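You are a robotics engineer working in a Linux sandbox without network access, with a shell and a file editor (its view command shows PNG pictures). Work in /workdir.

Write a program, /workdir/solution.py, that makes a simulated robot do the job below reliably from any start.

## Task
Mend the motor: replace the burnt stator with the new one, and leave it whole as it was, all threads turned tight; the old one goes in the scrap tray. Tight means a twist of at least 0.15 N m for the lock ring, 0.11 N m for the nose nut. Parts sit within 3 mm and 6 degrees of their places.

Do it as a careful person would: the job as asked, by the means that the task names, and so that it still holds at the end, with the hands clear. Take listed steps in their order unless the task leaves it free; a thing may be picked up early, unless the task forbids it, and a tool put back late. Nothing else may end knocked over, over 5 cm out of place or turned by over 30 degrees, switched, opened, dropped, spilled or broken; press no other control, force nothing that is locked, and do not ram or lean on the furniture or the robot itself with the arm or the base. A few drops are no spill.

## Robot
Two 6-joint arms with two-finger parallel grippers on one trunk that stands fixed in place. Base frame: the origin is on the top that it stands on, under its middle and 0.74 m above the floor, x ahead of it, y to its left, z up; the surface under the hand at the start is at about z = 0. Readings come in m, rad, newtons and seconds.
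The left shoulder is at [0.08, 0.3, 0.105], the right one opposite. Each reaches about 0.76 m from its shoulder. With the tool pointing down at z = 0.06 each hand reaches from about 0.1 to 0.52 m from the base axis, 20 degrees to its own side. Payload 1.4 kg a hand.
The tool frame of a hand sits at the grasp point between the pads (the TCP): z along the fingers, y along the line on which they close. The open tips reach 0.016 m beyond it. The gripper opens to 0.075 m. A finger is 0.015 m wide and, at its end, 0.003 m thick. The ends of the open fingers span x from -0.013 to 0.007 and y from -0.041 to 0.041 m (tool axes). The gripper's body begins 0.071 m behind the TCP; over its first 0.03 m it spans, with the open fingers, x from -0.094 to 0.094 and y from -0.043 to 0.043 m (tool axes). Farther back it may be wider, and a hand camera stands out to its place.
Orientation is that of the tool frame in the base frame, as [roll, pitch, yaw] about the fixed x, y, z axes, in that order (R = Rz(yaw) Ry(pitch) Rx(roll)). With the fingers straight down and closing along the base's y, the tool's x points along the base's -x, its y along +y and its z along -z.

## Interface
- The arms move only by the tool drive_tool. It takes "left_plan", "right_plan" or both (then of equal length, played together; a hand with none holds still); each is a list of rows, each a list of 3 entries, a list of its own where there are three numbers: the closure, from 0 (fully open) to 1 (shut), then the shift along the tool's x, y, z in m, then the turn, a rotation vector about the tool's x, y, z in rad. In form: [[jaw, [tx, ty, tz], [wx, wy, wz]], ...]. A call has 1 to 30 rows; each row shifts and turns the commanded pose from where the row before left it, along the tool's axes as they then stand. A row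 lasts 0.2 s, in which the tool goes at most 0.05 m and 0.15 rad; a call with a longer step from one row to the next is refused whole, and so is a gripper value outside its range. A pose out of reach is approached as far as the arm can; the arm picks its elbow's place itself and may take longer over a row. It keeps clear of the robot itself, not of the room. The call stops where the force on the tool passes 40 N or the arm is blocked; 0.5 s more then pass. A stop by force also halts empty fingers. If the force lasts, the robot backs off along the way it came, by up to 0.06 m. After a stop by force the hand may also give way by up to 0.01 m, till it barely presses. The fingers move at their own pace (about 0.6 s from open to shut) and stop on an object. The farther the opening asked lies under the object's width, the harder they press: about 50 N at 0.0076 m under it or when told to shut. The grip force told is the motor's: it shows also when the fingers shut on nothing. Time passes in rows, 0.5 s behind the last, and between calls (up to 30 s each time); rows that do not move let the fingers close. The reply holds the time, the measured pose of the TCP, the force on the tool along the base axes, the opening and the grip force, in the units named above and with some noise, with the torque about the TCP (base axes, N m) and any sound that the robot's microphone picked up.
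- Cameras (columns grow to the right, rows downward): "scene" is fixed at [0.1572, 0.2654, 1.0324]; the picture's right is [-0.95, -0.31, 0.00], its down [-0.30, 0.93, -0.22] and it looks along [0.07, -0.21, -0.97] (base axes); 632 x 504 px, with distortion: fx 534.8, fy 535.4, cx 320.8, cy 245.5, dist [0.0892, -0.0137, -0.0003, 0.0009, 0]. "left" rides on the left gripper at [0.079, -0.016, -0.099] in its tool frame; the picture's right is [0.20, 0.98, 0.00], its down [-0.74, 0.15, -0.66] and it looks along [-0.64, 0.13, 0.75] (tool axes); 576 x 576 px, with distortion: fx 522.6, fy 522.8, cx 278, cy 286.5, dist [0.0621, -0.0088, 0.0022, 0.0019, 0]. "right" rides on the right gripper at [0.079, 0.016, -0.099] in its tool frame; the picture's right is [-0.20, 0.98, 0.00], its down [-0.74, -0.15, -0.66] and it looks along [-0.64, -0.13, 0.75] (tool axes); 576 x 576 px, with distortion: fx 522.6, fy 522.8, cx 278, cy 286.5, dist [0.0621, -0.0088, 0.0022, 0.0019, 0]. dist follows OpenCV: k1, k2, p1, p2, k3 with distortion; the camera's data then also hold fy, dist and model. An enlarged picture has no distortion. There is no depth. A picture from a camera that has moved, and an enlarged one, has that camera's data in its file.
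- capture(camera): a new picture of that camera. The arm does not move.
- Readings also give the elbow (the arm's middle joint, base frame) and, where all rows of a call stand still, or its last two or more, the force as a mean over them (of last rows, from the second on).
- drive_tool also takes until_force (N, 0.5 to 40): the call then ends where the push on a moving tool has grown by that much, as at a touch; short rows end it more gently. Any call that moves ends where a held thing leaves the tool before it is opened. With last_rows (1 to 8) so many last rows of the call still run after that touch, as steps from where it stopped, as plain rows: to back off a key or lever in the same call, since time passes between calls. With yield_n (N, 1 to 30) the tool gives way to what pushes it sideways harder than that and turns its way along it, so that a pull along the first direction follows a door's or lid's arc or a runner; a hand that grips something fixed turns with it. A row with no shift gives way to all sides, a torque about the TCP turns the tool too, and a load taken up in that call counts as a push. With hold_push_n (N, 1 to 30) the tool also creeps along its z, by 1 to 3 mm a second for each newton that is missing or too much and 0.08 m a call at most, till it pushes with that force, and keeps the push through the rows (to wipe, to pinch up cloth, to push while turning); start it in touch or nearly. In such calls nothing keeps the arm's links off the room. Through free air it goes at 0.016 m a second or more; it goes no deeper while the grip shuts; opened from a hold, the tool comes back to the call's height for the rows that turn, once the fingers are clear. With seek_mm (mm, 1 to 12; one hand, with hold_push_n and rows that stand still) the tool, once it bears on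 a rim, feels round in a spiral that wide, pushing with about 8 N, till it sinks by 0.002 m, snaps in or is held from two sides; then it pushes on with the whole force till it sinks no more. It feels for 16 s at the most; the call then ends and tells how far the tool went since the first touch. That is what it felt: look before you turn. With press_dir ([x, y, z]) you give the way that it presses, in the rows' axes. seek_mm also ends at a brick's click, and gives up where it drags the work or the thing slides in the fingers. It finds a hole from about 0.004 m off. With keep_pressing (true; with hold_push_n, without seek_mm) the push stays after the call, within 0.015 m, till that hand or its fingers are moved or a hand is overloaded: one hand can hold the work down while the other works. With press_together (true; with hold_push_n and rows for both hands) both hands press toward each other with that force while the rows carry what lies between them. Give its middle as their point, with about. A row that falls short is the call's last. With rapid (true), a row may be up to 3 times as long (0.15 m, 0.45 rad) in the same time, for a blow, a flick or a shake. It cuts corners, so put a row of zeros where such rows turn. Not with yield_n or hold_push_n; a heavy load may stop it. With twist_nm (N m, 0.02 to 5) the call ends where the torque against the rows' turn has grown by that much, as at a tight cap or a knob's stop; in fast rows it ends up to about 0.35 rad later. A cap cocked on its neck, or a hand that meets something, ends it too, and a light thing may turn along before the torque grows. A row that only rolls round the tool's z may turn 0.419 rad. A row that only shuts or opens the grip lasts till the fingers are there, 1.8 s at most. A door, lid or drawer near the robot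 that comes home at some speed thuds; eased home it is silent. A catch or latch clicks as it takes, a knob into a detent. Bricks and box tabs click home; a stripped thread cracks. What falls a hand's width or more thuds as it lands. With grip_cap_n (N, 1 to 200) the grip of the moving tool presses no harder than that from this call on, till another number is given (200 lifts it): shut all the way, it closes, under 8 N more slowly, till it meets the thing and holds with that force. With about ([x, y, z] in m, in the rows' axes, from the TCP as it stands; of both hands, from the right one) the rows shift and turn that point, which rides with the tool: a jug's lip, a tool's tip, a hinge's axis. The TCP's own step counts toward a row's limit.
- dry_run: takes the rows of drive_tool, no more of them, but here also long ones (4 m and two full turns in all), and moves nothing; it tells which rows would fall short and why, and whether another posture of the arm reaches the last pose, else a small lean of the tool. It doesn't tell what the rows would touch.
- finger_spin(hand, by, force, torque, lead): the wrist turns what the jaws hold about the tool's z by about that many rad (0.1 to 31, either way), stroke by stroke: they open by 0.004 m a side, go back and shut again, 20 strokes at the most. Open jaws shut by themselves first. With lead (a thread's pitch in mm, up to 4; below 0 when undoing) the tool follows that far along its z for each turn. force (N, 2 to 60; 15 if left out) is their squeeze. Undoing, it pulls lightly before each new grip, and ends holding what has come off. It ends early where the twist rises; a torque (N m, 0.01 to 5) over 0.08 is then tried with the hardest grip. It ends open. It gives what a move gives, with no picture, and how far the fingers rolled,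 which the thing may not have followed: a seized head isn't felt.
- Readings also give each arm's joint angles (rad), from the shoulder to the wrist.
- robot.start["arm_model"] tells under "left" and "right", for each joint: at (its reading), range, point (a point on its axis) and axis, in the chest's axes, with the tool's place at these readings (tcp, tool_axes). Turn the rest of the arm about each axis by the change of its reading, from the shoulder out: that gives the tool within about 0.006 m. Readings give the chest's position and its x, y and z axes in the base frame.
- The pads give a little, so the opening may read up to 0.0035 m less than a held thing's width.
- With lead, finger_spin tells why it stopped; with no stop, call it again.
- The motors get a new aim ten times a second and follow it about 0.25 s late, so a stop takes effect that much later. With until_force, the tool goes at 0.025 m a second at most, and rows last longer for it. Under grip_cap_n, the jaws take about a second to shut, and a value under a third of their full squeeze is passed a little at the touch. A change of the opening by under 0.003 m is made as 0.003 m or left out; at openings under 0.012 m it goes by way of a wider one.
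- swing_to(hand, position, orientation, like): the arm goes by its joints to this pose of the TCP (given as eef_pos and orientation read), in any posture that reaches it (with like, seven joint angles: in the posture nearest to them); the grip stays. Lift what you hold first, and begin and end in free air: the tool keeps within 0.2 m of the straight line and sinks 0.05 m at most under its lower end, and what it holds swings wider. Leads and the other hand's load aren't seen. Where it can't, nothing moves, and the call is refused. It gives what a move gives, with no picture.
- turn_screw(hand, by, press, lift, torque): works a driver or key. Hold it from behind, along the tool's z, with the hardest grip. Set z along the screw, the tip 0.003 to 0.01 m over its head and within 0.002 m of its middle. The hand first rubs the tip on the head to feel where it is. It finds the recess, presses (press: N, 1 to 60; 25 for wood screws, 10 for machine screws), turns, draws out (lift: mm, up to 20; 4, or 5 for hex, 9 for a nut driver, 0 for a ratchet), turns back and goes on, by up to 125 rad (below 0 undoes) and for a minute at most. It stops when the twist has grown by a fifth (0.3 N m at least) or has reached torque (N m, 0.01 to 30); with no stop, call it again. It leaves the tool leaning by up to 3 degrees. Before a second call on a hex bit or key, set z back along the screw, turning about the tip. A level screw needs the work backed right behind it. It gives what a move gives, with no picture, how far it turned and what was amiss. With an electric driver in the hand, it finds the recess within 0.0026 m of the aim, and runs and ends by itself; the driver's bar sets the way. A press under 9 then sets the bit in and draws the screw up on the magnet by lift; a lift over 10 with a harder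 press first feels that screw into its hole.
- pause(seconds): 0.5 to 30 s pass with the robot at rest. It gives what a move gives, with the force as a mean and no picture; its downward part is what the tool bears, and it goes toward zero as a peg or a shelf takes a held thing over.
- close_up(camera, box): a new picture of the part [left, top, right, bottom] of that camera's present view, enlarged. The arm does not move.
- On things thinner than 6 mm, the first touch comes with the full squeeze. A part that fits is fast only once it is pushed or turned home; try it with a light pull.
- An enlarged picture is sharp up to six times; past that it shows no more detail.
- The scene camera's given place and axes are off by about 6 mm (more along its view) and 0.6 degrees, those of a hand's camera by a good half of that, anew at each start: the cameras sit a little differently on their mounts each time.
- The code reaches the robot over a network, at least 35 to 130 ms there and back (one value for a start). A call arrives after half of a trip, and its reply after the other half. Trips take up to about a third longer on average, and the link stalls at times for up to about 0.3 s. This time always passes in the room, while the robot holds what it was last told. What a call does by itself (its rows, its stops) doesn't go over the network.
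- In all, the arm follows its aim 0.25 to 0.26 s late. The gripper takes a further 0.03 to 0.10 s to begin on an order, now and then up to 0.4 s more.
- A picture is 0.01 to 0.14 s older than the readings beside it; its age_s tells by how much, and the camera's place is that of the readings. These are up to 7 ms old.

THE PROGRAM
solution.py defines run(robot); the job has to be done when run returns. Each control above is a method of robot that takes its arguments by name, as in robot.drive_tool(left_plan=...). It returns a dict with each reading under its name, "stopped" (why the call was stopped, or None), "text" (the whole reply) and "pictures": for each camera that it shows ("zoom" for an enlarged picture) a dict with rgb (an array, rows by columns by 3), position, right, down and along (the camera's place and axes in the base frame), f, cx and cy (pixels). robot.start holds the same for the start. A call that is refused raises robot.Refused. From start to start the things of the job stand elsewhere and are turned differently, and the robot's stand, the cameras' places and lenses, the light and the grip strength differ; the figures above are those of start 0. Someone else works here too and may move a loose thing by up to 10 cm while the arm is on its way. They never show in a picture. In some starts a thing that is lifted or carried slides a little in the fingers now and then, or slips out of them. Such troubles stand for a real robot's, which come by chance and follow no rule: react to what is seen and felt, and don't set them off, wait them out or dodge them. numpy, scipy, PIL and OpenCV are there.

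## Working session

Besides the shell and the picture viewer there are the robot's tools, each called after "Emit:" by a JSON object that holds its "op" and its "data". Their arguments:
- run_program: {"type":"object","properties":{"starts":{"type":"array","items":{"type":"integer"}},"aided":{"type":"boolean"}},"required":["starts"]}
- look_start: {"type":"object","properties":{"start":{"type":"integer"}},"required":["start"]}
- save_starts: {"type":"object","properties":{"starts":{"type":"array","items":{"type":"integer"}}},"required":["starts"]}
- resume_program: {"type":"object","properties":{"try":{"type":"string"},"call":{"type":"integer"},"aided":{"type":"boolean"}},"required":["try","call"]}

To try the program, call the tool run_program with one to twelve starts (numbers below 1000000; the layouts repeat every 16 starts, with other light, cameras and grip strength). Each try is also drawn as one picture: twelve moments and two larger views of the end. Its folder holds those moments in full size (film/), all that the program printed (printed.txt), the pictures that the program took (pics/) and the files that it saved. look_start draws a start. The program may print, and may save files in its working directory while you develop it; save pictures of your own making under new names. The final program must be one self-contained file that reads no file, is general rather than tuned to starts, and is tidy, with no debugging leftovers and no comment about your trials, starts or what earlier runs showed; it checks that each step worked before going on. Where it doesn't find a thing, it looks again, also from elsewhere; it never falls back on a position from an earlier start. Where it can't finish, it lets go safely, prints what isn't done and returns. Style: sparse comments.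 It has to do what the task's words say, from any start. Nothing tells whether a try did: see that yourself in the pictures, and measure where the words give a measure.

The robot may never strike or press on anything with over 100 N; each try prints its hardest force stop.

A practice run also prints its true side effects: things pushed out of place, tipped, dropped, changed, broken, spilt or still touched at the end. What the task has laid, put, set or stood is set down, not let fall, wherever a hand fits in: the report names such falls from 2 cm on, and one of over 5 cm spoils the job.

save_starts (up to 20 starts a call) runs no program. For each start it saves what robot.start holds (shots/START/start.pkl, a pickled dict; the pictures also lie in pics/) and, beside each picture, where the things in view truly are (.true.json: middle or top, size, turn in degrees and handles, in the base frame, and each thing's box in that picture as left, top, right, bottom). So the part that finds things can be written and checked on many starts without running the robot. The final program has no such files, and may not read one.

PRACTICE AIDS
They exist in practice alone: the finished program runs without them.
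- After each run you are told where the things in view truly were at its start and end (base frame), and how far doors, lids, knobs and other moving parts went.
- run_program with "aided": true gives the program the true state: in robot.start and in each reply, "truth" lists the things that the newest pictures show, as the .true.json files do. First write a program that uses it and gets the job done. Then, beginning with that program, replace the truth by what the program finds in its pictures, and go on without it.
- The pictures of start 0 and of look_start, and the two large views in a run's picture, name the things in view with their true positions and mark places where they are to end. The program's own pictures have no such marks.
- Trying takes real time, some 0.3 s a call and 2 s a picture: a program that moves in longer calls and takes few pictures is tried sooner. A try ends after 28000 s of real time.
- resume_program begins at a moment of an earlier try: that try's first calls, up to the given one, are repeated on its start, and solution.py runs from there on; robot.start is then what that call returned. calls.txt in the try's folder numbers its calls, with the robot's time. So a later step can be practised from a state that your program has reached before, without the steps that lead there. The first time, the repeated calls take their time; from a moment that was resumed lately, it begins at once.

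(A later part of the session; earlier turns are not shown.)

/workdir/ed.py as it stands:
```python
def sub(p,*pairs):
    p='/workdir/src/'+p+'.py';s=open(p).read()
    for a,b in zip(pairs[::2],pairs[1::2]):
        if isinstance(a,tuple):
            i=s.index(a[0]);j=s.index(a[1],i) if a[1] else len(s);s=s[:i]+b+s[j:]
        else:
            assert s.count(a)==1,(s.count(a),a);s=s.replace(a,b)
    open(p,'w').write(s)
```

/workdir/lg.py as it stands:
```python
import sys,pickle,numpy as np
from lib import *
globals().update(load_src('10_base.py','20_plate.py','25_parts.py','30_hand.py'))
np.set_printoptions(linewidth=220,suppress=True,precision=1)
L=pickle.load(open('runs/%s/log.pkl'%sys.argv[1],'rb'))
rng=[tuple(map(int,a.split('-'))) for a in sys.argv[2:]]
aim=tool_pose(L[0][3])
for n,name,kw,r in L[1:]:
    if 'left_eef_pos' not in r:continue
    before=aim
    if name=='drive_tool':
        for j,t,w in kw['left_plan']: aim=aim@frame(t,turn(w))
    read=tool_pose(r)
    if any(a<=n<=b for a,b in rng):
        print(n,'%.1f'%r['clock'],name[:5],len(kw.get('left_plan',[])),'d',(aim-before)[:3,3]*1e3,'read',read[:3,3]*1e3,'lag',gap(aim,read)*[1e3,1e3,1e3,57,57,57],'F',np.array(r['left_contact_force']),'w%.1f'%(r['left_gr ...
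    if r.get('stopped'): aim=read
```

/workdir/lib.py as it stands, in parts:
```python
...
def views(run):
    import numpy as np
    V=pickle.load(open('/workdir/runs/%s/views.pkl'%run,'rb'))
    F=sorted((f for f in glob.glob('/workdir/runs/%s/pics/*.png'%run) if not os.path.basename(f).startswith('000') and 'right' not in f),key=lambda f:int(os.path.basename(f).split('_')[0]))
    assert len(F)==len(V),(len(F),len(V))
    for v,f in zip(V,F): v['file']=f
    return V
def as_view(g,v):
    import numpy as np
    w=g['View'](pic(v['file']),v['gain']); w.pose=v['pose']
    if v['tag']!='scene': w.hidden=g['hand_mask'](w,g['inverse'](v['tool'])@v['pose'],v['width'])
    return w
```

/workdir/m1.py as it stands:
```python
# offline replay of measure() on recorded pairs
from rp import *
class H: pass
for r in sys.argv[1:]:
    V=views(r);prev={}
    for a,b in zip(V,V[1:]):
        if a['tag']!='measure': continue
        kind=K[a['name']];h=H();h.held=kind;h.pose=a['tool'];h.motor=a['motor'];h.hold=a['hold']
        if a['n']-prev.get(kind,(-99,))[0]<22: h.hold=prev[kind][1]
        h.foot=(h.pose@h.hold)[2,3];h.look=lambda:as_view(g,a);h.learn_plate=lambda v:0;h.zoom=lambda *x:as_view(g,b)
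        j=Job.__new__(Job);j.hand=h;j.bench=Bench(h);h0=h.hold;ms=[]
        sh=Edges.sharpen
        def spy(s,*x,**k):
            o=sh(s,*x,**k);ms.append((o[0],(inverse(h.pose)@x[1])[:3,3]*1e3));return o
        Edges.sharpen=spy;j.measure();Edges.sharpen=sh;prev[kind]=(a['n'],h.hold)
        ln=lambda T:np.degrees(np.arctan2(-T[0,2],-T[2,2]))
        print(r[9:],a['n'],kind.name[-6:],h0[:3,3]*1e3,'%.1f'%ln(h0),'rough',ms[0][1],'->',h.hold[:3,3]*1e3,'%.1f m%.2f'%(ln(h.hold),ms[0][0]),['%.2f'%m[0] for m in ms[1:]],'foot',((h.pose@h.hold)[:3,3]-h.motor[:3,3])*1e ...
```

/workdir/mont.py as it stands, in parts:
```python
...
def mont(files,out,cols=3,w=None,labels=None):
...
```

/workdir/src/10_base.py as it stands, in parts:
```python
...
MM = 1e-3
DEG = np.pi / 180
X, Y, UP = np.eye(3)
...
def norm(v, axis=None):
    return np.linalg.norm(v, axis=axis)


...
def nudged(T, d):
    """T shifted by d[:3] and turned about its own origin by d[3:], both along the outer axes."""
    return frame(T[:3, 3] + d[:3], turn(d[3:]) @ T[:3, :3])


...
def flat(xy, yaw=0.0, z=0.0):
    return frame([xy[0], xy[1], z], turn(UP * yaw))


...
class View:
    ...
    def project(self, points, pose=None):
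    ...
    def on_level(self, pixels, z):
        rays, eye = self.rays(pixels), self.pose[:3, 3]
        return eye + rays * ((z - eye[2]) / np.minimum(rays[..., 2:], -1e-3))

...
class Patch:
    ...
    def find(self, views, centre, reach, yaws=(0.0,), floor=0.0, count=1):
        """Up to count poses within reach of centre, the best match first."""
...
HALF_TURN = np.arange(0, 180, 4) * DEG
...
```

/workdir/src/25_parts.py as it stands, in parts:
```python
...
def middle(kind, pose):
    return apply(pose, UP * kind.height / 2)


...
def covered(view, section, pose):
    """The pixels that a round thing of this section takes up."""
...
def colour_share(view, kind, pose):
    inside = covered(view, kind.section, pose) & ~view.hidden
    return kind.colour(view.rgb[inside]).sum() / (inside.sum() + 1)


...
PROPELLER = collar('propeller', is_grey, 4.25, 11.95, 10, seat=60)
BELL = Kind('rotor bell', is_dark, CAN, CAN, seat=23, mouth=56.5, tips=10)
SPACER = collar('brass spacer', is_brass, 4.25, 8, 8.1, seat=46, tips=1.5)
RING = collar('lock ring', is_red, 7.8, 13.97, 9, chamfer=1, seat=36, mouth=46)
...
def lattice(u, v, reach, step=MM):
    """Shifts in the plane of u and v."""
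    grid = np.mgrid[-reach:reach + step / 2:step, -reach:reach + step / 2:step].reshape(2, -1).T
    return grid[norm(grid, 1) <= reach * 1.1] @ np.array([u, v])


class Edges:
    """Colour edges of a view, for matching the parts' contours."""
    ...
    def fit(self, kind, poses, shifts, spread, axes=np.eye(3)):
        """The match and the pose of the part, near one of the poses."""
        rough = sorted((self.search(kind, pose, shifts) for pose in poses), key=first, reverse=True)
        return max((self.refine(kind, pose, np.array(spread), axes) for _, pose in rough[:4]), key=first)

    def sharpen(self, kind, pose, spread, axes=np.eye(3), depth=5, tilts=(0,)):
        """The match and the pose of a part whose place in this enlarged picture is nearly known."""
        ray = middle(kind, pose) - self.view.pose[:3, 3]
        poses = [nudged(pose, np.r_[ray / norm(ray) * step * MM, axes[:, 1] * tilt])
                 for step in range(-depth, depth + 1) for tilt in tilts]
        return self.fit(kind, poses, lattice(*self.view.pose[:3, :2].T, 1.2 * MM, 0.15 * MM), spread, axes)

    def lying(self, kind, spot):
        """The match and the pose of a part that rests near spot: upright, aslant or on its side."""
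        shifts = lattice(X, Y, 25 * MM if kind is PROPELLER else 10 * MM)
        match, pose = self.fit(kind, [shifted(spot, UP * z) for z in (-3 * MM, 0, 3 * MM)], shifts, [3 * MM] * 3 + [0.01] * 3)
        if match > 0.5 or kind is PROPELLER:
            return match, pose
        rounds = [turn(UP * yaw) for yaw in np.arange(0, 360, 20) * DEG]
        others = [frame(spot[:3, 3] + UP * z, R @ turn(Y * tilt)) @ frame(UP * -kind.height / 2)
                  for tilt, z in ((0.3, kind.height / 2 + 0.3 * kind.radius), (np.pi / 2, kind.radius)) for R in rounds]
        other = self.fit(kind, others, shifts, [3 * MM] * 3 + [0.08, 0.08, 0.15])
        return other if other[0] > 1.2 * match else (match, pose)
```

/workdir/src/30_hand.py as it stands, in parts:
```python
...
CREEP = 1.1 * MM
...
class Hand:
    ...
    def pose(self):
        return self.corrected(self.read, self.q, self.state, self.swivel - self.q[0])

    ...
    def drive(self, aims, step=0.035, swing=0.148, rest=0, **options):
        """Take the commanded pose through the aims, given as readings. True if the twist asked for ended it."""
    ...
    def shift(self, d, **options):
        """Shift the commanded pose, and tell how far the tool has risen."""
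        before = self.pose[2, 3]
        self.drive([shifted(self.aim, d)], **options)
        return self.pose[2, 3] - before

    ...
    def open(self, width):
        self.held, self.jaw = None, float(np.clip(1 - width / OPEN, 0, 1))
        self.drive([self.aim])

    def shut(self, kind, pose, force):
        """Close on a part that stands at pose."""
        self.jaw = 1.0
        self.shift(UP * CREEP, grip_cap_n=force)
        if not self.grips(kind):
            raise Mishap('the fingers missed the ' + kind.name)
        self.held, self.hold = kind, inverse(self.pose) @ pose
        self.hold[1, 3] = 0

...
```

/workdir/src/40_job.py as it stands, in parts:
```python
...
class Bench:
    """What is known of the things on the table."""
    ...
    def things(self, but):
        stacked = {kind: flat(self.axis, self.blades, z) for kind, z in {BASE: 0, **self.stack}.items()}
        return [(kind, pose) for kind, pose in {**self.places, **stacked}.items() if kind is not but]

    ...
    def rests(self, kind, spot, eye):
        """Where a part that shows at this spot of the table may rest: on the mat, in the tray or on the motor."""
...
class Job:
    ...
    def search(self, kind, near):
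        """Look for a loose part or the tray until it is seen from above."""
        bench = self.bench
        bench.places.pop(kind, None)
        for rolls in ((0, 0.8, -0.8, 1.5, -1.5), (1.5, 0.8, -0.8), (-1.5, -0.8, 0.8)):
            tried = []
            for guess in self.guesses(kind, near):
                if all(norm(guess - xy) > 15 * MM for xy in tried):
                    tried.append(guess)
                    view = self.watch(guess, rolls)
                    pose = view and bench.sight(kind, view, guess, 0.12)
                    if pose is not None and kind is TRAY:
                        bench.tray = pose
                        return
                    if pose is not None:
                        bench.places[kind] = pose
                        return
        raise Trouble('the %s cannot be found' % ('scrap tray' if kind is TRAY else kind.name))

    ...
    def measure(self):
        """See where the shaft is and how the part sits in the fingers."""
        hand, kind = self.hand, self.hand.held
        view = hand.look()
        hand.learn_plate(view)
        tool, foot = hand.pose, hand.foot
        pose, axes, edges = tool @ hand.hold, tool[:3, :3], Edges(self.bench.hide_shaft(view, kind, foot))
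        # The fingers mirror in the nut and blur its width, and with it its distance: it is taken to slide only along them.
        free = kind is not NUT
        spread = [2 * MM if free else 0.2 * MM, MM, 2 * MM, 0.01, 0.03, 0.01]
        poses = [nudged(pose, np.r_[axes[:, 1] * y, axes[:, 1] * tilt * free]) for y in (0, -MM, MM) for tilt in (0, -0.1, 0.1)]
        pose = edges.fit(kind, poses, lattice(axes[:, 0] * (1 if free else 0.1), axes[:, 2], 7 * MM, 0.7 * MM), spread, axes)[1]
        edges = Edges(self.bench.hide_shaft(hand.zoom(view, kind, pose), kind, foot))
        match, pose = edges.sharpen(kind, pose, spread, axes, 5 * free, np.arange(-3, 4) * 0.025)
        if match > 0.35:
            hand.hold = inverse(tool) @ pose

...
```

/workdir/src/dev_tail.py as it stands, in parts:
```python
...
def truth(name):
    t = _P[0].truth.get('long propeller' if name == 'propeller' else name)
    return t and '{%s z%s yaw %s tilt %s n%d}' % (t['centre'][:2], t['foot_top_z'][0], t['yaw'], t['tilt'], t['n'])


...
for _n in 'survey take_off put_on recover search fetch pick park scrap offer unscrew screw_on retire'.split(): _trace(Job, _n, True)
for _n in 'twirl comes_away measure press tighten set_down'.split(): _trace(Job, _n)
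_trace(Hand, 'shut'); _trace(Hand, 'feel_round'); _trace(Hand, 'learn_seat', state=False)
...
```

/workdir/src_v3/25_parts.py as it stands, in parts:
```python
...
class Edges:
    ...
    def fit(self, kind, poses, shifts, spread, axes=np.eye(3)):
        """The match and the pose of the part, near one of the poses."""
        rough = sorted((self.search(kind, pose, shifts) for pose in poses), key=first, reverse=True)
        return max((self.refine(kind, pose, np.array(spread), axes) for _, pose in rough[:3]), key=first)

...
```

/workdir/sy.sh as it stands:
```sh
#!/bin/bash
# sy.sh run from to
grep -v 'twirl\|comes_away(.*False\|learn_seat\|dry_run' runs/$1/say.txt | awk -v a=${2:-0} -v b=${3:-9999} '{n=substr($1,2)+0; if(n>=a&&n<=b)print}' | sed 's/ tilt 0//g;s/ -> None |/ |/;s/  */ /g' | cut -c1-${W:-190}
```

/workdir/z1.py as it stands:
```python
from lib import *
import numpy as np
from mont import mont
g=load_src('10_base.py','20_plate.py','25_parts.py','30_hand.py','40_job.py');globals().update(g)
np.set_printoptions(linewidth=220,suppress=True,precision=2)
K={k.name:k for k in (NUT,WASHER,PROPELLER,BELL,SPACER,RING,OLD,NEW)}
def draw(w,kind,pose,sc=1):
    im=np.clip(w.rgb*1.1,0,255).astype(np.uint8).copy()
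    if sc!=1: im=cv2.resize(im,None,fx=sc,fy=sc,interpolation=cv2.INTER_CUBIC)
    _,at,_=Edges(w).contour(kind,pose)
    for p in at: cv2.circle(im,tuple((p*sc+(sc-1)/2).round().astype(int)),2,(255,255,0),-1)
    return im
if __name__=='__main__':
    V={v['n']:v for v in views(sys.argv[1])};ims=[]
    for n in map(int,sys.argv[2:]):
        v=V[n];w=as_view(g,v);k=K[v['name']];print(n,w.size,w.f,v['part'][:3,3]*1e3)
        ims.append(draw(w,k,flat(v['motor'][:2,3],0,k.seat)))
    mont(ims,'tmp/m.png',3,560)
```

View /workdir/tmp/m.png

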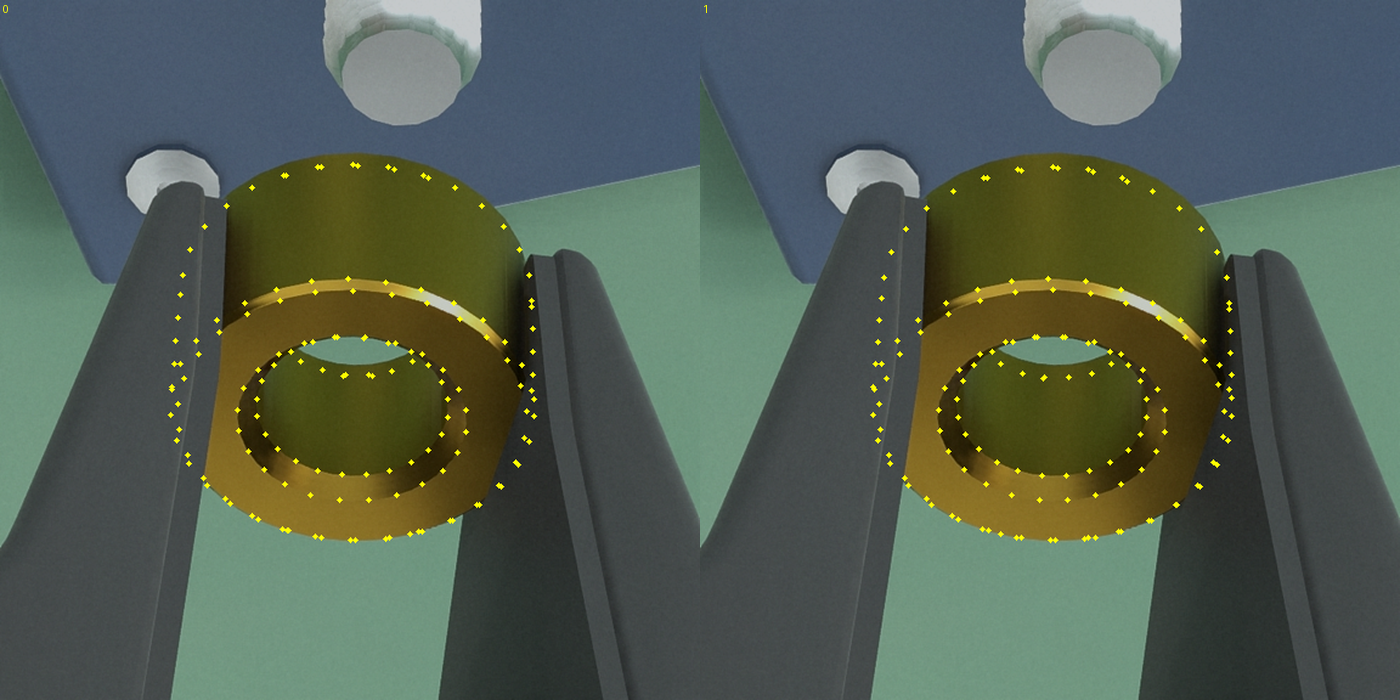

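```bash
cd /workdir && python3 - <<'E'
from ed import sub
sub('25_parts', "4.25, 8, 8.1,","4.25, 8, 8.9,", ('        poses = [nudged(pose, np.r_[ray / norm(ray)','    def lying'), '''        shifts = lattice(*self.view.pose[:3, :2].T, 1.2 * MM, 0.15 * MM)
        return max((self.fit(kind, [nudged(pose, np.r_[step, axes[:, 1] * tilt]) for tilt in tilts], shifts, spread, axes)
                    for step in np.arange(-depth, depth + 1)[:, None] * ray / norm(ray) * 1.5 * MM), key=first)

''','rough[:4]','rough[:3]','depth=5','depth=4')
sub('40_job','5 * free','4 * free')
sub('30_hand','''        self.jaw = 1.0
        self.shift(UP * CREEP, grip_cap_n=force)
''','''        self.shift(UP * CREEP)
        self.jaw = 1.0
        self.drive([self.aim], grip_cap_n=force)
''')
s=open('m1.py').read()
s=s.replace("        if a['n']-prev.get(kind,(-99,))[0]<22: h.hold=prev[kind][1]\n","")
s=s.replace(s[s.index("        print(r[9:]"):],"        print(kind.name[-6:],r[9:],a['n'],h0[:3,3]*1e3,'%.1f'%ln(h0),'d',(h.hold-h0)[:3,3]*1e3,'%.1f m%.2f'%(ln(h.hold)-ln(h0),ms[0][0]))\n")
open('m1.py','w').write(s)
E
nproc; (for r in 022_start22 022_start13 022_start23 022_start1; do python3 m1.py $r > tmp/$r.txt & done; wait); cat tmp/022_start*.txt | sort -s -k1,1 | cut -c1-110
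```

```text
2
k ring 13 315 [ 0.7  0.  17.7] -0.6 d [-0.1 -1.  -0.1] -0.6 m0.79
k ring 13 319 [ 0.6 -1.  17.6] -1.2 d [ 0.4 -0.3  0. ] 0.0 m0.80
k ring 22 375 [-0.4  0.  17.7] -1.5 d [ 1.5  1.  -0.6] 0.1 m0.85
k ring 22 379 [ 1.1  1.  17.1] -1.4 d [-0.3  0.3  0. ] -0.1 m0.85
k ring 23 339 [ 2.2  0.  17.3] 9.0 d [ 0.2  0.2 -0.1] 0.0 m0.93
k ring 23 343 [ 2.4  0.2 17.2] 8.9 d [0.  0.4 0. ] -0.1 m0.88
peller 13 452 [ 1.7  0.  17.8] -0.3 d [ 0.2 -0.6 -0.5] -0.1 m0.85
peller 22 517 [ 1.1  0.  17.4] -0.5 d [0.4 0.7 0.3] -0.1 m0.82
r bell 13 421 [ 0.1  0.  24.8] -0.3 d [ 0.5  0.1 -0.2] 0.3 m0.84
r bell 13 425 [ 0.5  0.1 24.7] -0.1 d [ 0.1  0.1 -0.2] -0.1 m0.84
r bell 22 487 [ 0.2  0.  24.5] -0.1 d [ 0.1  0.4 -0.4] 0.1 m0.89
r bell 22 491 [ 0.2  0.4 24.2] 0.0 d [-0.1 -0.3 -0.2] 0.1 m0.86
se nut 13 500 [-0.1  0.  18.6] -5.1 d [-0.5 -1.4  0.3] -0.3 m0.61
se nut 22 565 [ 1.3  0.  17.1] 0.0 d [0.3 1.4 0.3] -0.0 m0.64
spacer 13 394 [ 1.2  0.  17. ] 0.1 d [ 0.9 -0.3  0.5] 0.0 m0.94
spacer 22 461 [ 1.2  0.  16.3] 0.6 d [-0.6 -0.1  1.5] 0.1 m0.96
spacer 23 414 [ 1.  0. 17.] 8.5 d [ 0.3 -0.6  0.6] 0.2 m0.90
spacer 23 427 [ 4.5 -1.3 12.6] 11.1 d [-3.9  0.9  3.5] -2.1 m0.95
spacer 23 459 [ 1.6  0.  16.7] 8.3 d [ 0.1 -0.3  0.5] 0.5 m0.92
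spacer 23 472 [ 5.2 -0.9 11.7] 11.7 d [-3.2 -0.2  5.2] -1.3 m0.99
spacer 23 503 [-0.1  0.  16.6] 8.2 d [ 1.3 -0.6  2.2] 1.1 m0.95
spacer 23 516 [ 4.9 -1.3 13.1] 12.1 d [-4.4  0.3  3.1] -2.4 m0.95
spacer 23 547 [ 1.5  0.  17.4] 8.5 d [ 0.9 -0.5  0.7] 0.4 m0.93
spacer 23 560 [ 4.4 -0.8 14.4] 10.6 d [-2.3  0.9  2.9] -1.4 m0.91
spacer 23 592 [ 1.1  0.  17.5] 8.5 d [1.4 0.8 1.3] 0.6 m0.91
stator 1 323 [ 1.1  0.  16.9] -0.1 d [-0.7 -0.1  0.3] -0.3 m0.56
stator 1 327 [ 0.5 -0.1 17.1] -0.2 d [ 0.7  0.4 -0.4] 0.3 m0.53
stator 13 285 [ 0.2  0.  17.6] -0.1 d [0.1 0.1 0.1] -0.3 m0.66
stator 13 289 [ 0.4  0.1 17.5] -0.3 d [ 0.2 -0.3  0. ] 0.3 m0.62
stator 22 345 [ 2.5  0.  16.8] -0.2 d [ 1.3 -0.6  0.8] -0.2 m0.55
stator 22 349 [ 3.8 -0.6 17.6] -0.4 d [-0.4  0.5 -0.8] -0.1 m0.55
stator 23 310 [ 2.8  0.  16.8] 12.7 d [ 1.3 -0.9  0.2] 0.4 m0.69
stator 23 314 [ 4.1 -0.9 17.1] 13.1 d [-0.6  0.4 -0.1] -0.5 m0.67
washer 13 476 [ 1.4  0.  17.5] -0.2 d [0.4 0.1 0.4] 0.1 m0.93
washer 22 541 [ 1.1  0.  17.2] 0.2 d [-0.2 -0.6 -0.4] -0.0 m0.94
```

```bash
cd /workdir && W=200 ./sy.sh 022_start1 225 260;  W=200 ./sy.sh 022_start1 338 360; python3 - <<'E'
import pickle
from z1 import *
V={v['n']:v for v in views('022_start1')}
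ns=[n for n in V if n>338];print([(n,V[n]['tag']) for n in ns])
ims=[]
for n in ns:
    v=V[n];w=as_view(g,v);ims.append(np.clip(w.rgb,0,255).astype(np.uint8))
mont(ims,'tmp/m.png',3,500,[str(n) for n in ns])
E
```

```text
#227 t337 shut(ring T[396.4 170.7 39.1] yaw -133 200) | tcp[ 1. -0.6 57.1] r-1.95 l0.00 w26.2 foot[ 0.9 -0.9 39.1] hold[-0.2 0. 18. ] 0.1 tw0.04 
#229 t345 comes_away(0.03987) -> True | tcp[-1.7 -1.1 67.6] r1.94 l0.00 w26.0 foot[-1.9 -0.8 49.6] hold[-0.2 0. 18. ] 0.1 tw-0.03 
#230 t346 !! drive_tool ['stopped in row 5 (left hand): the held thing left the tool; the commanded pose is now the measured one']
#230 t346 ** Mishap in take_off(ring): the part slipped out of the fingers | tcp[ -1.6 -1. 115.4] r1.93 l0.01 w0.0 tw0.00
#230 t346 recover(ring)
#233 t352 level_on_shaft(ring .) -> 0.03803 {[0.396, 0.17] z0.039 yaw -114.0 n233}
#233 t352 take_off(ring)
#235 t353 level_on_shaft(ring .) -> 0.03795 {[0.396, 0.17] z0.039 yaw -114.0 n235}
#235 t353 unscrew(ring)
#239 t358 shut(ring T[396.4 170.8 36. ] yaw -133 200) | tcp[ 0.2 -1.1 54.6] r-1.95 l-0.00 w26.7 foot[ 0.7 -0.7 36. ] hold[ 0.7 0. 18.6] -0.0 tw0.02 
#240 t361 !! drive_tool ['stopped in row 10 (left hand): the held thing left the tool; the commanded pose is now the measured one']
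#240 t361 recover(ring)
#243 t365 level_on_shaft(ring .) -> 0.03779 {[0.396, 0.17] z0.039 yaw -132.0 n243}
#243 t365 take_off(ring)
#245 t367 level_on_shaft(ring .) -> 0.03777 {[0.396, 0.17] z0.039 yaw -132.0 n245}
#245 t367 unscrew(ring)
#249 t372 shut(ring T[396.3 170.2 36. ] yaw -133 200) | tcp[ 0.2 -1. 55.6] r-1.95 l-0.00 w25.8 foot[ 0.6 -0.6 36. ] hold[ 0.5 0. 19.6] -0.1 tw0.04 
#251 t379 comes_away(0.03678) -> True | tcp[-3.7 0.2 65.4] r1.95 l0.00 w25.8 foot[-4. -0.2 45.8] hold[ 0.5 0. 19.6] -0.1 tw-0.01 
#252 t381 park(ring)
#338 t454 level_on_shaft(stator .) -> 0.02149 {[0.396, 0.169] z0.022 yaw 169.0 n338}
#338 t454 put_on(ring)
#338 t454 fetch(ring)
#338 t454 pick(ring .)
#342 t461 sight(ring . [247.2 69.2] 0.02) -> T[250. 69.2 -1. ] yaw -0 {[0.25, 0.069] z0.0 yaw 61.0 n342}
#344 t462 sight(ring . [250. 69.2] 0.02) -> None {[0.221, 0.137] z0.0 yaw 58.0 n344}
#344 t462 ** Mishap in pick(ring .): the lock ring is not where it was | tcp[-145.5 -97.8 28.7] r1.93 l0.00 w47.6 tw0.03
#344 t462 recover(ring)
#345 t463 search(ring [250. 69.2])
#348 t467 sight(ring . [250. 69.2] 0.12) -> T[269.7 15.2 7.2] yaw -0 {[0.221, 0.137] z0.0 yaw 58.0 n348}
#348 t467 put_on(ring)
#348 t467 fetch(ring)
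#348 t467 pick(ring .)
#351 t472 sight(ring . [269.7 15.2] 0.02) -> T[285.4 23.3 17.3] tilt 90 yaw 139 {[0.221, 0.137] z0.0 yaw 58.0 n350}
#351 t472 ** Mishap in pick(ring .): the lock ring is not where it was | tcp[-106.8 -141.6 71.9] r-1.63 l0.44 w47.6 tw0.01
#351 t472 recover(ring)
#352 t473 search(ring [269.7 15.2])
#355 t477 sight(ring . [269.7 15.2] 0.12) -> T[261.5 -7.6 18.4] tilt 86 yaw 21 {[0.221, 0.137] z0.0 yaw 58.0 n350}
#355 t477 put_on(ring)
#355 t477 fetch(ring)
#355 t477 pick(ring .)
#355 t477 ** Trouble in fetch(ring): the lock ring lies out of reach | tcp[-142.8 -136.2 140.2] r0.00 l0.00 w47.6 tw-0.04
#355 t477 retire()
#357 t481 real 727 cpu 28 calls 357
[(342, 'pick'), (344, 'pick'), (348, 'watch'), (351, 'pick'), (355, 'watch')]
```

View /workdir/tmp/m.png

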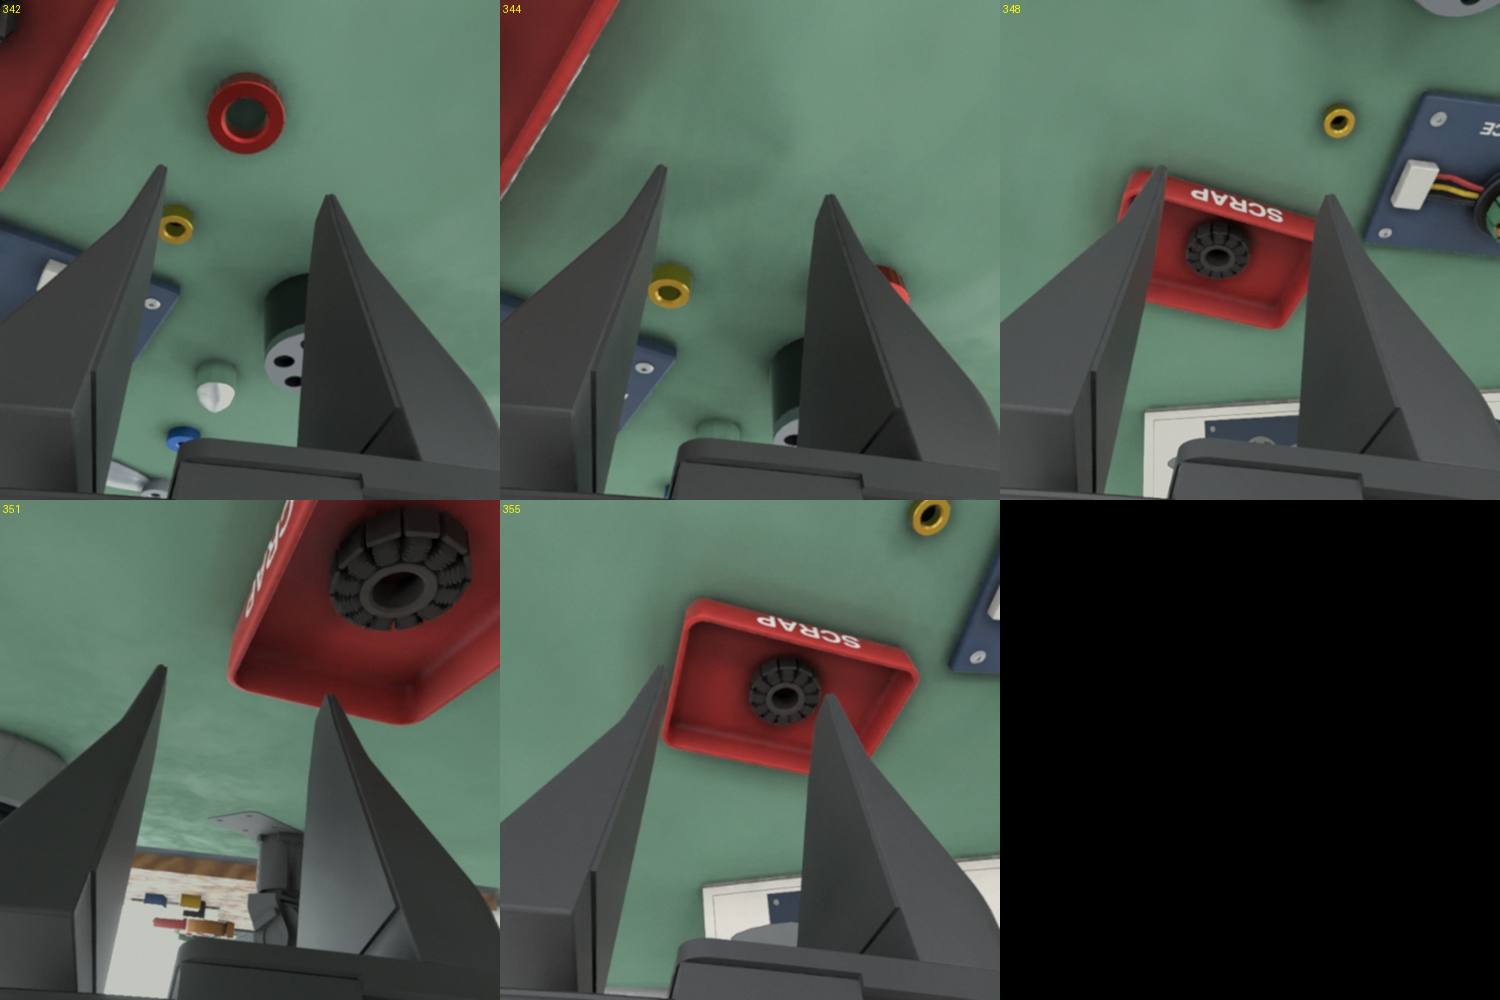

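```bash
cd /workdir && cat > f1.py <<'E'
# true/false statistics of the loose-part detector
from z1 import *
class H: pass
out=[]
NAME=lambda k:'long propeller' if k is PROPELLER else k.name
for r in sys.argv[2:]:
    V=views(r)
    for v in V:
        if v['tag'] not in ('pick','watch','set_down','sweep') or v['n']<40: continue
        T=v['truth'];h=H();h.motor=v['motor'];h.held=None;b=Bench(h);b.stack={}
        for k in K.values():
            t=T.get(NAME(k))
            if not t: continue
            P=flat(t['centre'][:2],t['yaw']*DEG,t['foot_top_z'][0])
            if norm(P[:2,3]-b.axis)<0.015: b.stack[k]=k.seat
            elif P[2,3]<0.01: b.places[k]=P
        t=T['scrap tray'];b.tray=flat(t['centre'][:2],t['yaw']*DEG)
        for k in K.values():
            target=k.name==v['name']
            if not target and (v['n']+len(k.name))%3: continue
            w=as_view(g,v)
            if v['hold'] is not None: w.hidden|=covered(w,K[v['name']].section,v['tool']@v['hold'])
            for o,p in b.things(k): w.hidden|=covered(w,o.section,p)
            if k in b.stack: w.hidden|=covered(w,k.section,flat(b.axis,0,k.seat))
            E=Edges(w);near=w.on_level(np.array([290.,200]),0)[:2]
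            for spot in k.patch.find([w],near,0.12,HALF_TURN if k is PROPELLER else (0.,),count=3):
                m,p=max((E.lying(k,rest) for rest in b.rests(k,spot,w.pose[:3,3])),key=first,default=(0,None))
                if p is None: continue
                ok=k in b.places and norm(middle(k,p)[:2]-b.places[k][:2,3])<0.016
                out.append(dict(r=r,n=v['n'],tag=v['tag'],k=k.name,target=target,ok=ok,m=m,c=colour_share(w,k,p),p=p,d=norm(p[:3,3]-w.pose[:3,3])))
pickle.dump(out,open(sys.argv[1],'wb'))
E
time (python3 f1.py tmp/f1a.pkl 022_start1 022_start22 022_start0 & python3 f1.py tmp/f1b.pkl 022_start16 022_start13 022_start23; wait)
cat > f2.py <<'E'
import pickle,numpy as np
np.set_printoptions(precision=2,suppress=True,linewidth=200)
O=pickle.load(open('tmp/f1a.pkl','rb'))+pickle.load(open('tmp/f1b.pkl','rb'))
for k in sorted({o['k'] for o in O}):
    t=[o for o in O if o['k']==k and o['ok'] and o['target']];t2=[o for o in O if o['k']==k and o['ok'] and not o['target']];f=[o for o in O if o['k']==k and not o['ok'] and o['c']>0.15]
    print(k,len(t),len(t2),len(f))
    if t: print('   target m',np.sort([o['m'] for o in t])[:8],'med %.2f'%np.median([o['m'] for o in t]),'c',np.sort([o['c'] for o in t])[:4])
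    if t2: print('   other  m',np.percentile([o['m'] for o in t2],[10,25,50,75]))
    print('   false',[(o['r'][9:],o['n'],round(o['m'],2),round(o['c'],2),round(o['p'][2,2],1)) for o in sorted(f,key=lambda o:-o['m'])[:6]])
E
python3 f2.py | sed 's/np.float64//g'
```

```text
brass spacer 25 9 7
   target m [0.82 0.85 0.86 0.87 0.87 0.88 0.88 0.89] med 0.89 c [0.6  0.63 0.65 0.65]
   other  m [0.68 0.77 0.86 0.87]
   false [('16', 190, np.float32(0.61), (0.19), (0.9)), ('16', 348, np.float32(0.55), (0.24), (1.0)), ('16', 483, np.float32(0.51), (0.25), (1.0)), ('1', 348, np.float32(0.49), (0.29), (0.0)), ('22', 249, np.float32(0.48), (0.23), (1.0)), ('22', 255, np.float32(0.48), (0.24), (1.0))]
burnt stator 12 2 65
   target m [0.66 0.67 0.68 0.7  0.7  0.72 0.72 0.73] med 0.72 c [0.91 0.91 0.92 0.93]
   other  m [0.73 0.73 0.75 0.76]
   false [('0', 265, np.float32(0.72), (0.24), (-0.0)), ('0', 325, np.float32(0.71), (0.26), (0.0)), ('16', 441, np.float32(0.7), (0.85), (-0.2)), ('0', 305, np.float32(0.69), (0.25), (-0.0)), ('16', 444, np.float32(0.66), (0.57), (0.1)), ('0', 295, np.float32(0.65), (0.3), (0.0))]
lock ring 16 9 69
   target m [0.84 0.85 0.85 0.85 0.86 0.86 0.87 0.89] med 0.90 c [0.62 0.62 0.63 0.63]
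   other  m [0.74 0.83 0.87 0.89]
   false [('0', 321, np.float32(0.78), (0.94), (0.0)), ('16', 486, np.float32(0.78), (0.89), (-0.1)), ('16', 267, np.float32(0.75), (0.94), (0.0)), ('0', 315, np.float32(0.74), (0.79), (-0.0)), ('0', 255, np.float32(0.71), (0.92), (0.0)), ('0', 315, np.float32(0.68), (0.4), (-0.0))]
new stator 17 5 0
   target m [0.6  0.6  0.62 0.63 0.64 0.65 0.65 0.67] med 0.68 c [0.33 0.34 0.35 0.35]
   other  m [0.64 0.72 0.73 0.74]
   false []
nose nut 10 10 78
   target m [0.77 0.86 0.87 0.87 0.89 0.9  0.9  0.92] med 0.89 c [0.52 0.55 0.55 0.55]
   other  m [0.8  0.82 0.91 0.95]
   false [('16', 190, np.float32(0.63), (0.63), (0.0)), ('16', 394, np.float32(0.61), (0.24), (1.0)), ('16', 397, np.float32(0.59), (0.68), (1.0)), ('22', 289, np.float32(0.58), (0.22), (1.0)), ('23', 493, np.float32(0.57), (0.54), (1.0)), ('16', 292, np.float32(0.56), (0.67), (1.0))]
propeller 10 10 23
   target m [0.76 0.77 0.78 0.78 0.79 0.8  0.8  0.81] med 0.79 c [0.68 0.69 0.7  0.71]
   other  m [0.57 0.6  0.78 0.82]
   false [('23', 276, np.float32(0.47), (0.38), (1.0)), ('23', 537, np.float32(0.38), (0.62), (1.0)), ('13', 468, np.float32(0.38), (1.0), (1.0)), ('23', 579, np.float32(0.37), (0.64), (1.0)), ('23', 534, np.float32(0.33), (0.39), (1.0)), ('22', 477, np.float32(0.32), (0.29), (1.0))]
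propeller washer 10 8 0
   target m [0.82 0.88 0.89 0.91 0.91 0.91 0.91 0.92] med 0.91 c [0.72 0.74 0.74 0.75]
   other  m [0.42 0.42 0.52 0.88]
   false []
rotor bell 10 12 17
   target m [0.71 0.83 0.83 0.84 0.85 0.86 0.86 0.86] med 0.85 c [0.33 0.35 0.36 0.42]
   other  m [0.4  0.42 0.48 0.74]
   false [('23', 611, np.float32(0.46), (0.44), (0.0)), ('22', 305, np.float32(0.44), (0.26), (0.0)), ('0', 335, np.float32(0.43), (0.2), (0.0)), ('0', 305, np.float32(0.43), (0.19), (0.0)), ('23', 404, np.float32(0.37), (0.15), (1.0)), ('23', 329, np.float32(0.36), (0.45), (1.0))]
real	1m37.807s
user	2m44.423s
sys	0m0.391s
```

```bash
cd /workdir && cat > f3.py <<'E'
from z1 import *
O=pickle.load(open('tmp/f1a.pkl','rb'))+pickle.load(open('tmp/f1b.pkl','rb'))
VV={r:{v['n']:v for v in views(r)} for r in {o['r'] for o in O}}
ims=[];lab=[]
for o in O:
    if o['m']<0.45 or o['c']<0.15: continue
    v=VV[o['r']][o['n']];w=as_view(g,v);k=K[o['k']]
    if v['hold'] is not None: w.hidden|=covered(w,K[v['name']].section,v['tool']@v['hold'])
    a=covered(w,k.section,o['p']);px=w.f[0]*MM/o['d'];D=ndimage.distance_transform_edt(~a)
    ring=(D>1*px+1)&(D<4*px+1)&~w.hidden
    o['out']=k.colour(w.rgb[ring]).mean() if ring.any() else 1;o['vis']=(a&~w.hidden).sum()/max(a.sum(),1);o['w']=w
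for k in K:
    t=[o for o in O if o['k']==k and o['ok'] and 'out' in o];f=[o for o in O if o['k']==k and not o['ok'] and 'out' in o]
    print(k,'true out',np.sort([o['out'] for o in t])[-4:],'vis',np.sort([o['vis'] for o in t])[:3],'false',len(f))
    f=sorted((o for o in f if o['out']<0.25 and o['m']>0.5),key=lambda o:-o['m'])
    print('    left',[(o['r'][9:],o['n'],'m%.2f c%.2f o%.2f v%.2f'%(o['m'],o['c'],o['out'],o['vis'])) for o in f[:9]])
    for o in f[:6]:
        w=o['w'];im=draw(w,K[k],o['p'],3);c=np.clip(w.project(middle(K[k],o['p']))*3,200,576*3-200).astype(int)
        ims.append(im[c[1]-200:c[1]+200,c[0]-200:c[0]+200]);lab.append('%s %s %d'%(k,o['r'][9:],o['n']))
mont(ims,'tmp/m.png',6,250,lab)
E
python3 f3.py
```

```text
nose nut true out [0. 0. 0. 0.] vis [0.5 1.  1. ] false 25
    left [('16', 190, 'm0.63 c0.63 o0.00 v1.00'), ('16', 394, 'm0.61 c0.24 o0.12 v0.75'), ('16', 397, 'm0.59 c0.68 o0.00 v1.00'), ('22', 289, 'm0.58 c0.22 o0.06 v1.00'), ('23', 493, 'm0.57 c0.54 o0.14 v1.00'), ('16', 292, 'm0.56 c0.67 o0.01 v1.00'), ('1', 172, 'm0.55 c0.25 o0.05 v1.00'), ('1', 313, 'm0.53 c0.18 o0.07 v1.00'), ('22', 289, 'm0.53 c0.69 o0.03 v1.00')]
propeller washer true out [0. 0. 0. 0.] vis [0.62 1.   1.  ] false 0
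    left []
propeller true out [0.29 0.29 0.32 0.48] vis [0.51 0.52 0.69] false 1
    left []
rotor bell true out [0.03 0.05 0.06 0.16] vis [0.44 0.45 1.  ] false 1
    left []
brass spacer true out [0. 0. 0. 0.] vis [0.36 0.79 1.  ] false 6
    left [('16', 190, 'm0.61 c0.19 o0.00 v0.95'), ('16', 348, 'm0.55 c0.24 o0.05 v1.00'), ('16', 483, 'm0.51 c0.25 o0.05 v1.00')]
lock ring true out [0. 0. 0. 0.] vis [1. 1. 1.] false 35
    left [('16', 273, 'm0.57 c0.93 o0.21 v0.53'), ('0', 291, 'm0.52 c0.97 o0.24 v0.56')]
burnt stator true out [0.03 0.07 0.08 0.11] vis [1. 1. 1.] false 18
    left [('16', 444, 'm0.66 c0.57 o0.22 v0.32'), ('16', 441, 'm0.63 c0.68 o0.19 v0.36'), ('16', 483, 'm0.61 c0.22 o0.24 v1.00'), ('23', 537, 'm0.58 c0.18 o0.16 v0.81'), ('23', 210, 'm0.57 c0.61 o0.23 v1.00'), ('16', 348, 'm0.55 c0.20 o0.24 v1.00'), ('16', 320, 'm0.54 c0.22 o0.24 v1.00'), ('23', 582, 'm0.51 c0.19 o0.04 v0.97'), ('23', 582, 'm0.50 c0.18 o0.00 v1.00')]
new stator true out [0. 0. 0. 0.] vis [0.66 0.85 0.94] false 0
    left []
```

View /workdir/tmp/m.png

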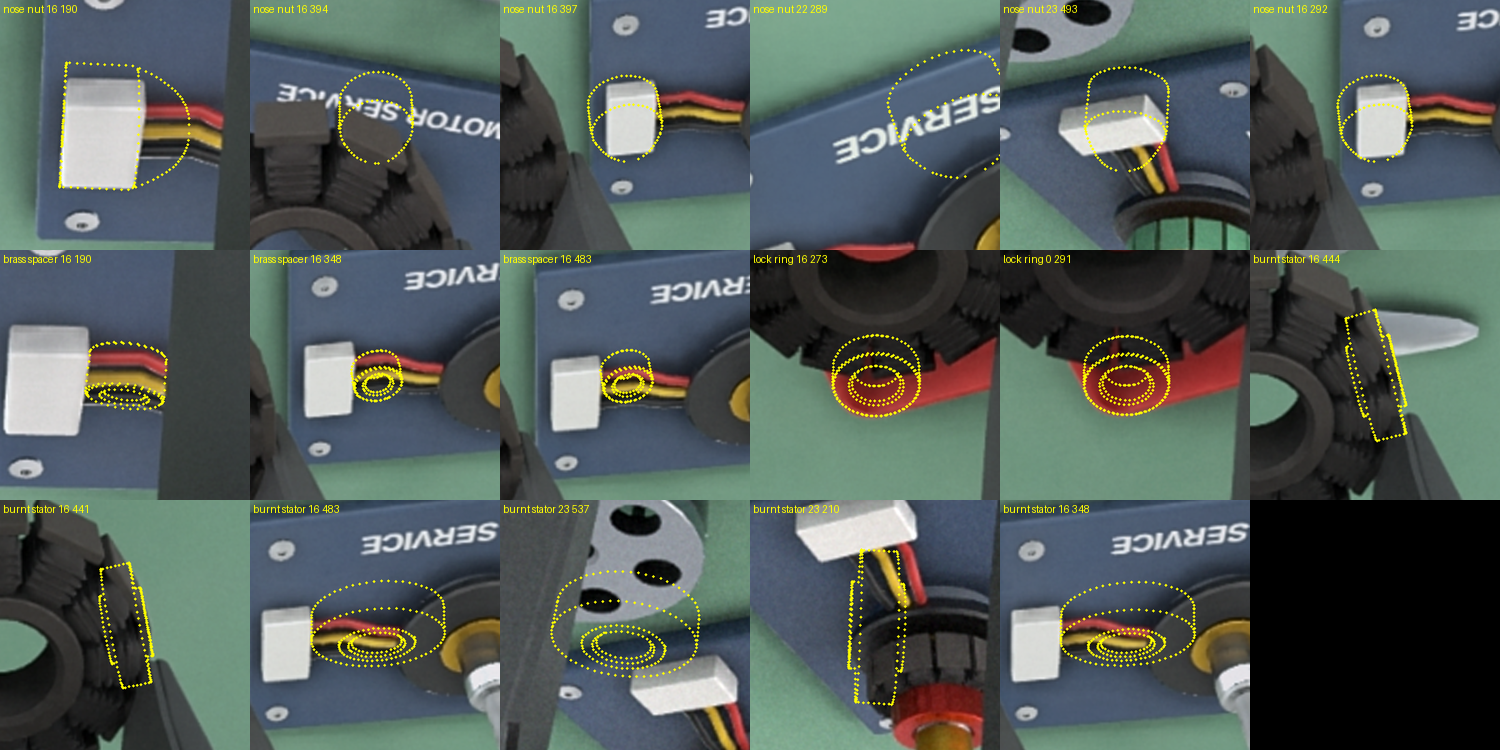

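```bash
cd /workdir && W=170 ./sy.sh 022_start16 228 246 | grep -v sharpen; W=170 ./sy.sh 022_start16 358 385 | grep -v sharpen;  W=170 ./sy.sh 022_start16 444 470 | grep -v sharpen; python3 lg.py 022_start16 360-360 | cut -c1-600
```

```text
#229 t334 shut(ring T[325.1 94. 39.1] yaw -150 200) | tcp[-2.2 0.1 58.2] r-1.95 l0.00 w26.4 foot[-0.7 1.1 39.1] hold[ 1.9 0. 19.1] 0.0 tw-0.01 
#231 t341 comes_away(0.03988) -> True | tcp[-0.9 2.7 67.4] r1.93 l0.01 w25.9 foot[-1.5 1.2 48.2] hold[ 1.9 0. 19.1] 0.0 tw-0.03 
#232 t342 park(ring)
#234 t346 !! drive_tool ['stopped in row 15 (left hand): the held thing left the tool; the commanded pose is now the measured one']
#234 t346 ** Mishap in set_down(ring T[295. 409.7 19.2] yaw -44 0.04794): the part slipped out of the fingers | tcp[-27.3 316.5 36.1] r1.93 l0.00 w0.0 tw-0.02
#234 t346 recover(ring)
#235 t348 search(ring [297.9 410.4])
#238 t352 sight(ring . [297.9 410.4] 0.12) -> T[296.9 410.7 -3.3] yaw 0 {[0.298, 0.416] z0.0 yaw -44.0 n238}
#238 t352 take_off(ring)
#238 t352 pick(ring .)
#241 t353 sight(ring . [296.9 410.7] 0.02) -> T[297.8 409.6 -3.7] yaw 0 {[0.298, 0.416] z0.0 yaw -44.0 n241}
#243 t355 sight(ring . [297.8 409.6] 0.02) -> T[297.8 409.3 -3. ] yaw 0 {[0.298, 0.416] z0.0 yaw -44.0 n243}
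#360 t471 !! drive_tool ['heard: thud', 'stopped in row 22 (left hand): the held thing left the tool; the commanded pose is now the measured one']
#360 t471 ** Mishap in search(. [132. -68.]): the part slipped out of the fingers | tcp[-125.8 334.4 185.7] r0.00 l0.19 w13.2 tw-0.04
#360 t471 recover(stator)
#361 t472 search(stator [199.2 428.3])
#364 t473 sight(stator . [199.2 428.3] 0.12) -> T[214. 403.4 -2.1] yaw 0 {[0.215, 0.409] z0.0 yaw -74.0 n364}
#364 t473 take_off(stator)
#364 t473 pick(stator .)
#367 t475 sight(stator . [214. 403.4] 0.02) -> T[215. 402.9 -2.5] yaw 0 {[0.215, 0.409] z0.0 yaw -74.0 n367}
#369 t476 sight(stator . [215. 402.9] 0.02) -> T[215.2 402.9 -2.7] tilt 1 yaw -0 {[0.215, 0.409] z0.0 yaw -74.0 n369}
#374 t480 shut(stator T[214.6 402.7 -2.5] tilt 1 yaw 0 35) | tcp[-110. 308.4 14.3] r0.00 l-0.00 w40.3 foot[-110.2 308.4 -2.5] hold[ 0.1 0. 16.8] 0.1 tw-0.04 
#375 t481 scrap(stator)
#375 t481 search(. [132. -68.])
#378 t487 sight(. . [132. -68.] 0.12) -> None 
#446 t554 !! drive_tool ['heard: thud', 'stopped in row 3 (left hand): the held thing left the tool; the commanded pose is now the measured one']
#446 t554 ** Mishap in search(. [132. -68.]): the part slipped out of the fingers | tcp[-88.9 132.2 191.2] r-0.00 l0.20 w7.9 tw0.04
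#446 t554 recover(stator)
#447 t556 search(stator [236.1 226.1])
#450 t557 sight(stator . [236.1 226.1] 0.12) -> T[198.1 233.1 -2.2] yaw 0 {[0.198, 0.236] z0.0 yaw -101.0 tilt 180 n450}
#450 t557 take_off(stator)
#450 t557 pick(stator .)
#453 t561 sight(stator . [198.1 233.1] 0.02) -> T[198.9 233.1 -2.2] yaw 0 {[0.198, 0.236] z0.0 yaw -101.0 tilt 180 n453}
#455 t562 sight(stator . [198.9 233. ] 0.02) -> T[198.7 232.8 -1.8] yaw 0 {[0.198, 0.236] z0.0 yaw -101.0 tilt 180 n455}
#460 t566 shut(stator T[198.7 232.9 -2. ] yaw 0 35) | tcp[-127.2 138.7 15.1] r-0.97 l-0.00 w40.3 foot[-127.3 138.9 -2. ] hold[ 0.1 0. 17.1] -0.3 tw0.03 
#461 t567 scrap(stator)
#461 t567 search(. [132. -68.])
#464 t570 sight(. . [132. -68.] 0.12) -> None 
360 471.3 drive 22 d [ 68.6 503.4  54.6] read [194.5 442.6 190.8] lag [-6.4  7.6  3.8  0.3 -0.7  3. ] F [0.6 0.7 0.3] w13.2
```

```bash
cd /workdir && cat runs/022_*/say.txt | grep -o 'sharpen([a-z]* T[^>]* \.) -> ([0-9.]*' | grep -v '\. \.' | sed 's/sharpen(//;s/ T.*(/ /' | sort -k1,1 -k2,2n | awk '{a[$1]=a[$1]" "substr($2,1,4)} END{for(k in a)print k,a[k]}'; cat runs/022_*/say.txt | grep -o 'level_on_shaft([a-z]* \.) -> [0-9.None]*' | sed 's/level_on_shaft(//;s/ \.) ->//' | sort -k1,1 -k2,2n | awk '{a[$1]=a[$1]" "substr($2*1000,1,4)} END{for(k in a)print k,a[k]}'
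```

```text
spacer  0.80 0.81 0.83 0.85 0.85 0.86 0.86
bell  0.84 0.86
washer  0.94 0.95
nut  0.77 0.82
ring  0.84 0.84 0.85 0.89
propeller  0.81 0.85
stator  0.53 0.56 0.56 0.59 0.60 0.65 0.65 0.67 0.70
spacer  45.5 45.6 45.7 45.7 45.7 45.8 46.3 46.3
bell  22.5 22.6 22.7 22.8 22.9 22.9 22.9 22.9
washer  68.1 68.5 68.5 68.6 68.6 68.7 68.8 68.8
nut  77.3 77.8 77.8 77.8 77.8 77.9 78.1 78.4 84.6
ring  34.9 35.2 35.2 35.3 35.3 35.3 35.3 35.4 35.4 35.9 37.7 37.7 37.9 38.0
propeller  58.3 58.7 58.8 58.8 58.9 59.0 59.3 59.4
stator  21.1 21.2 21.3 21.3 21.3 21.4 21.4 21.4 21.4 21.4 21.6 21.7
```

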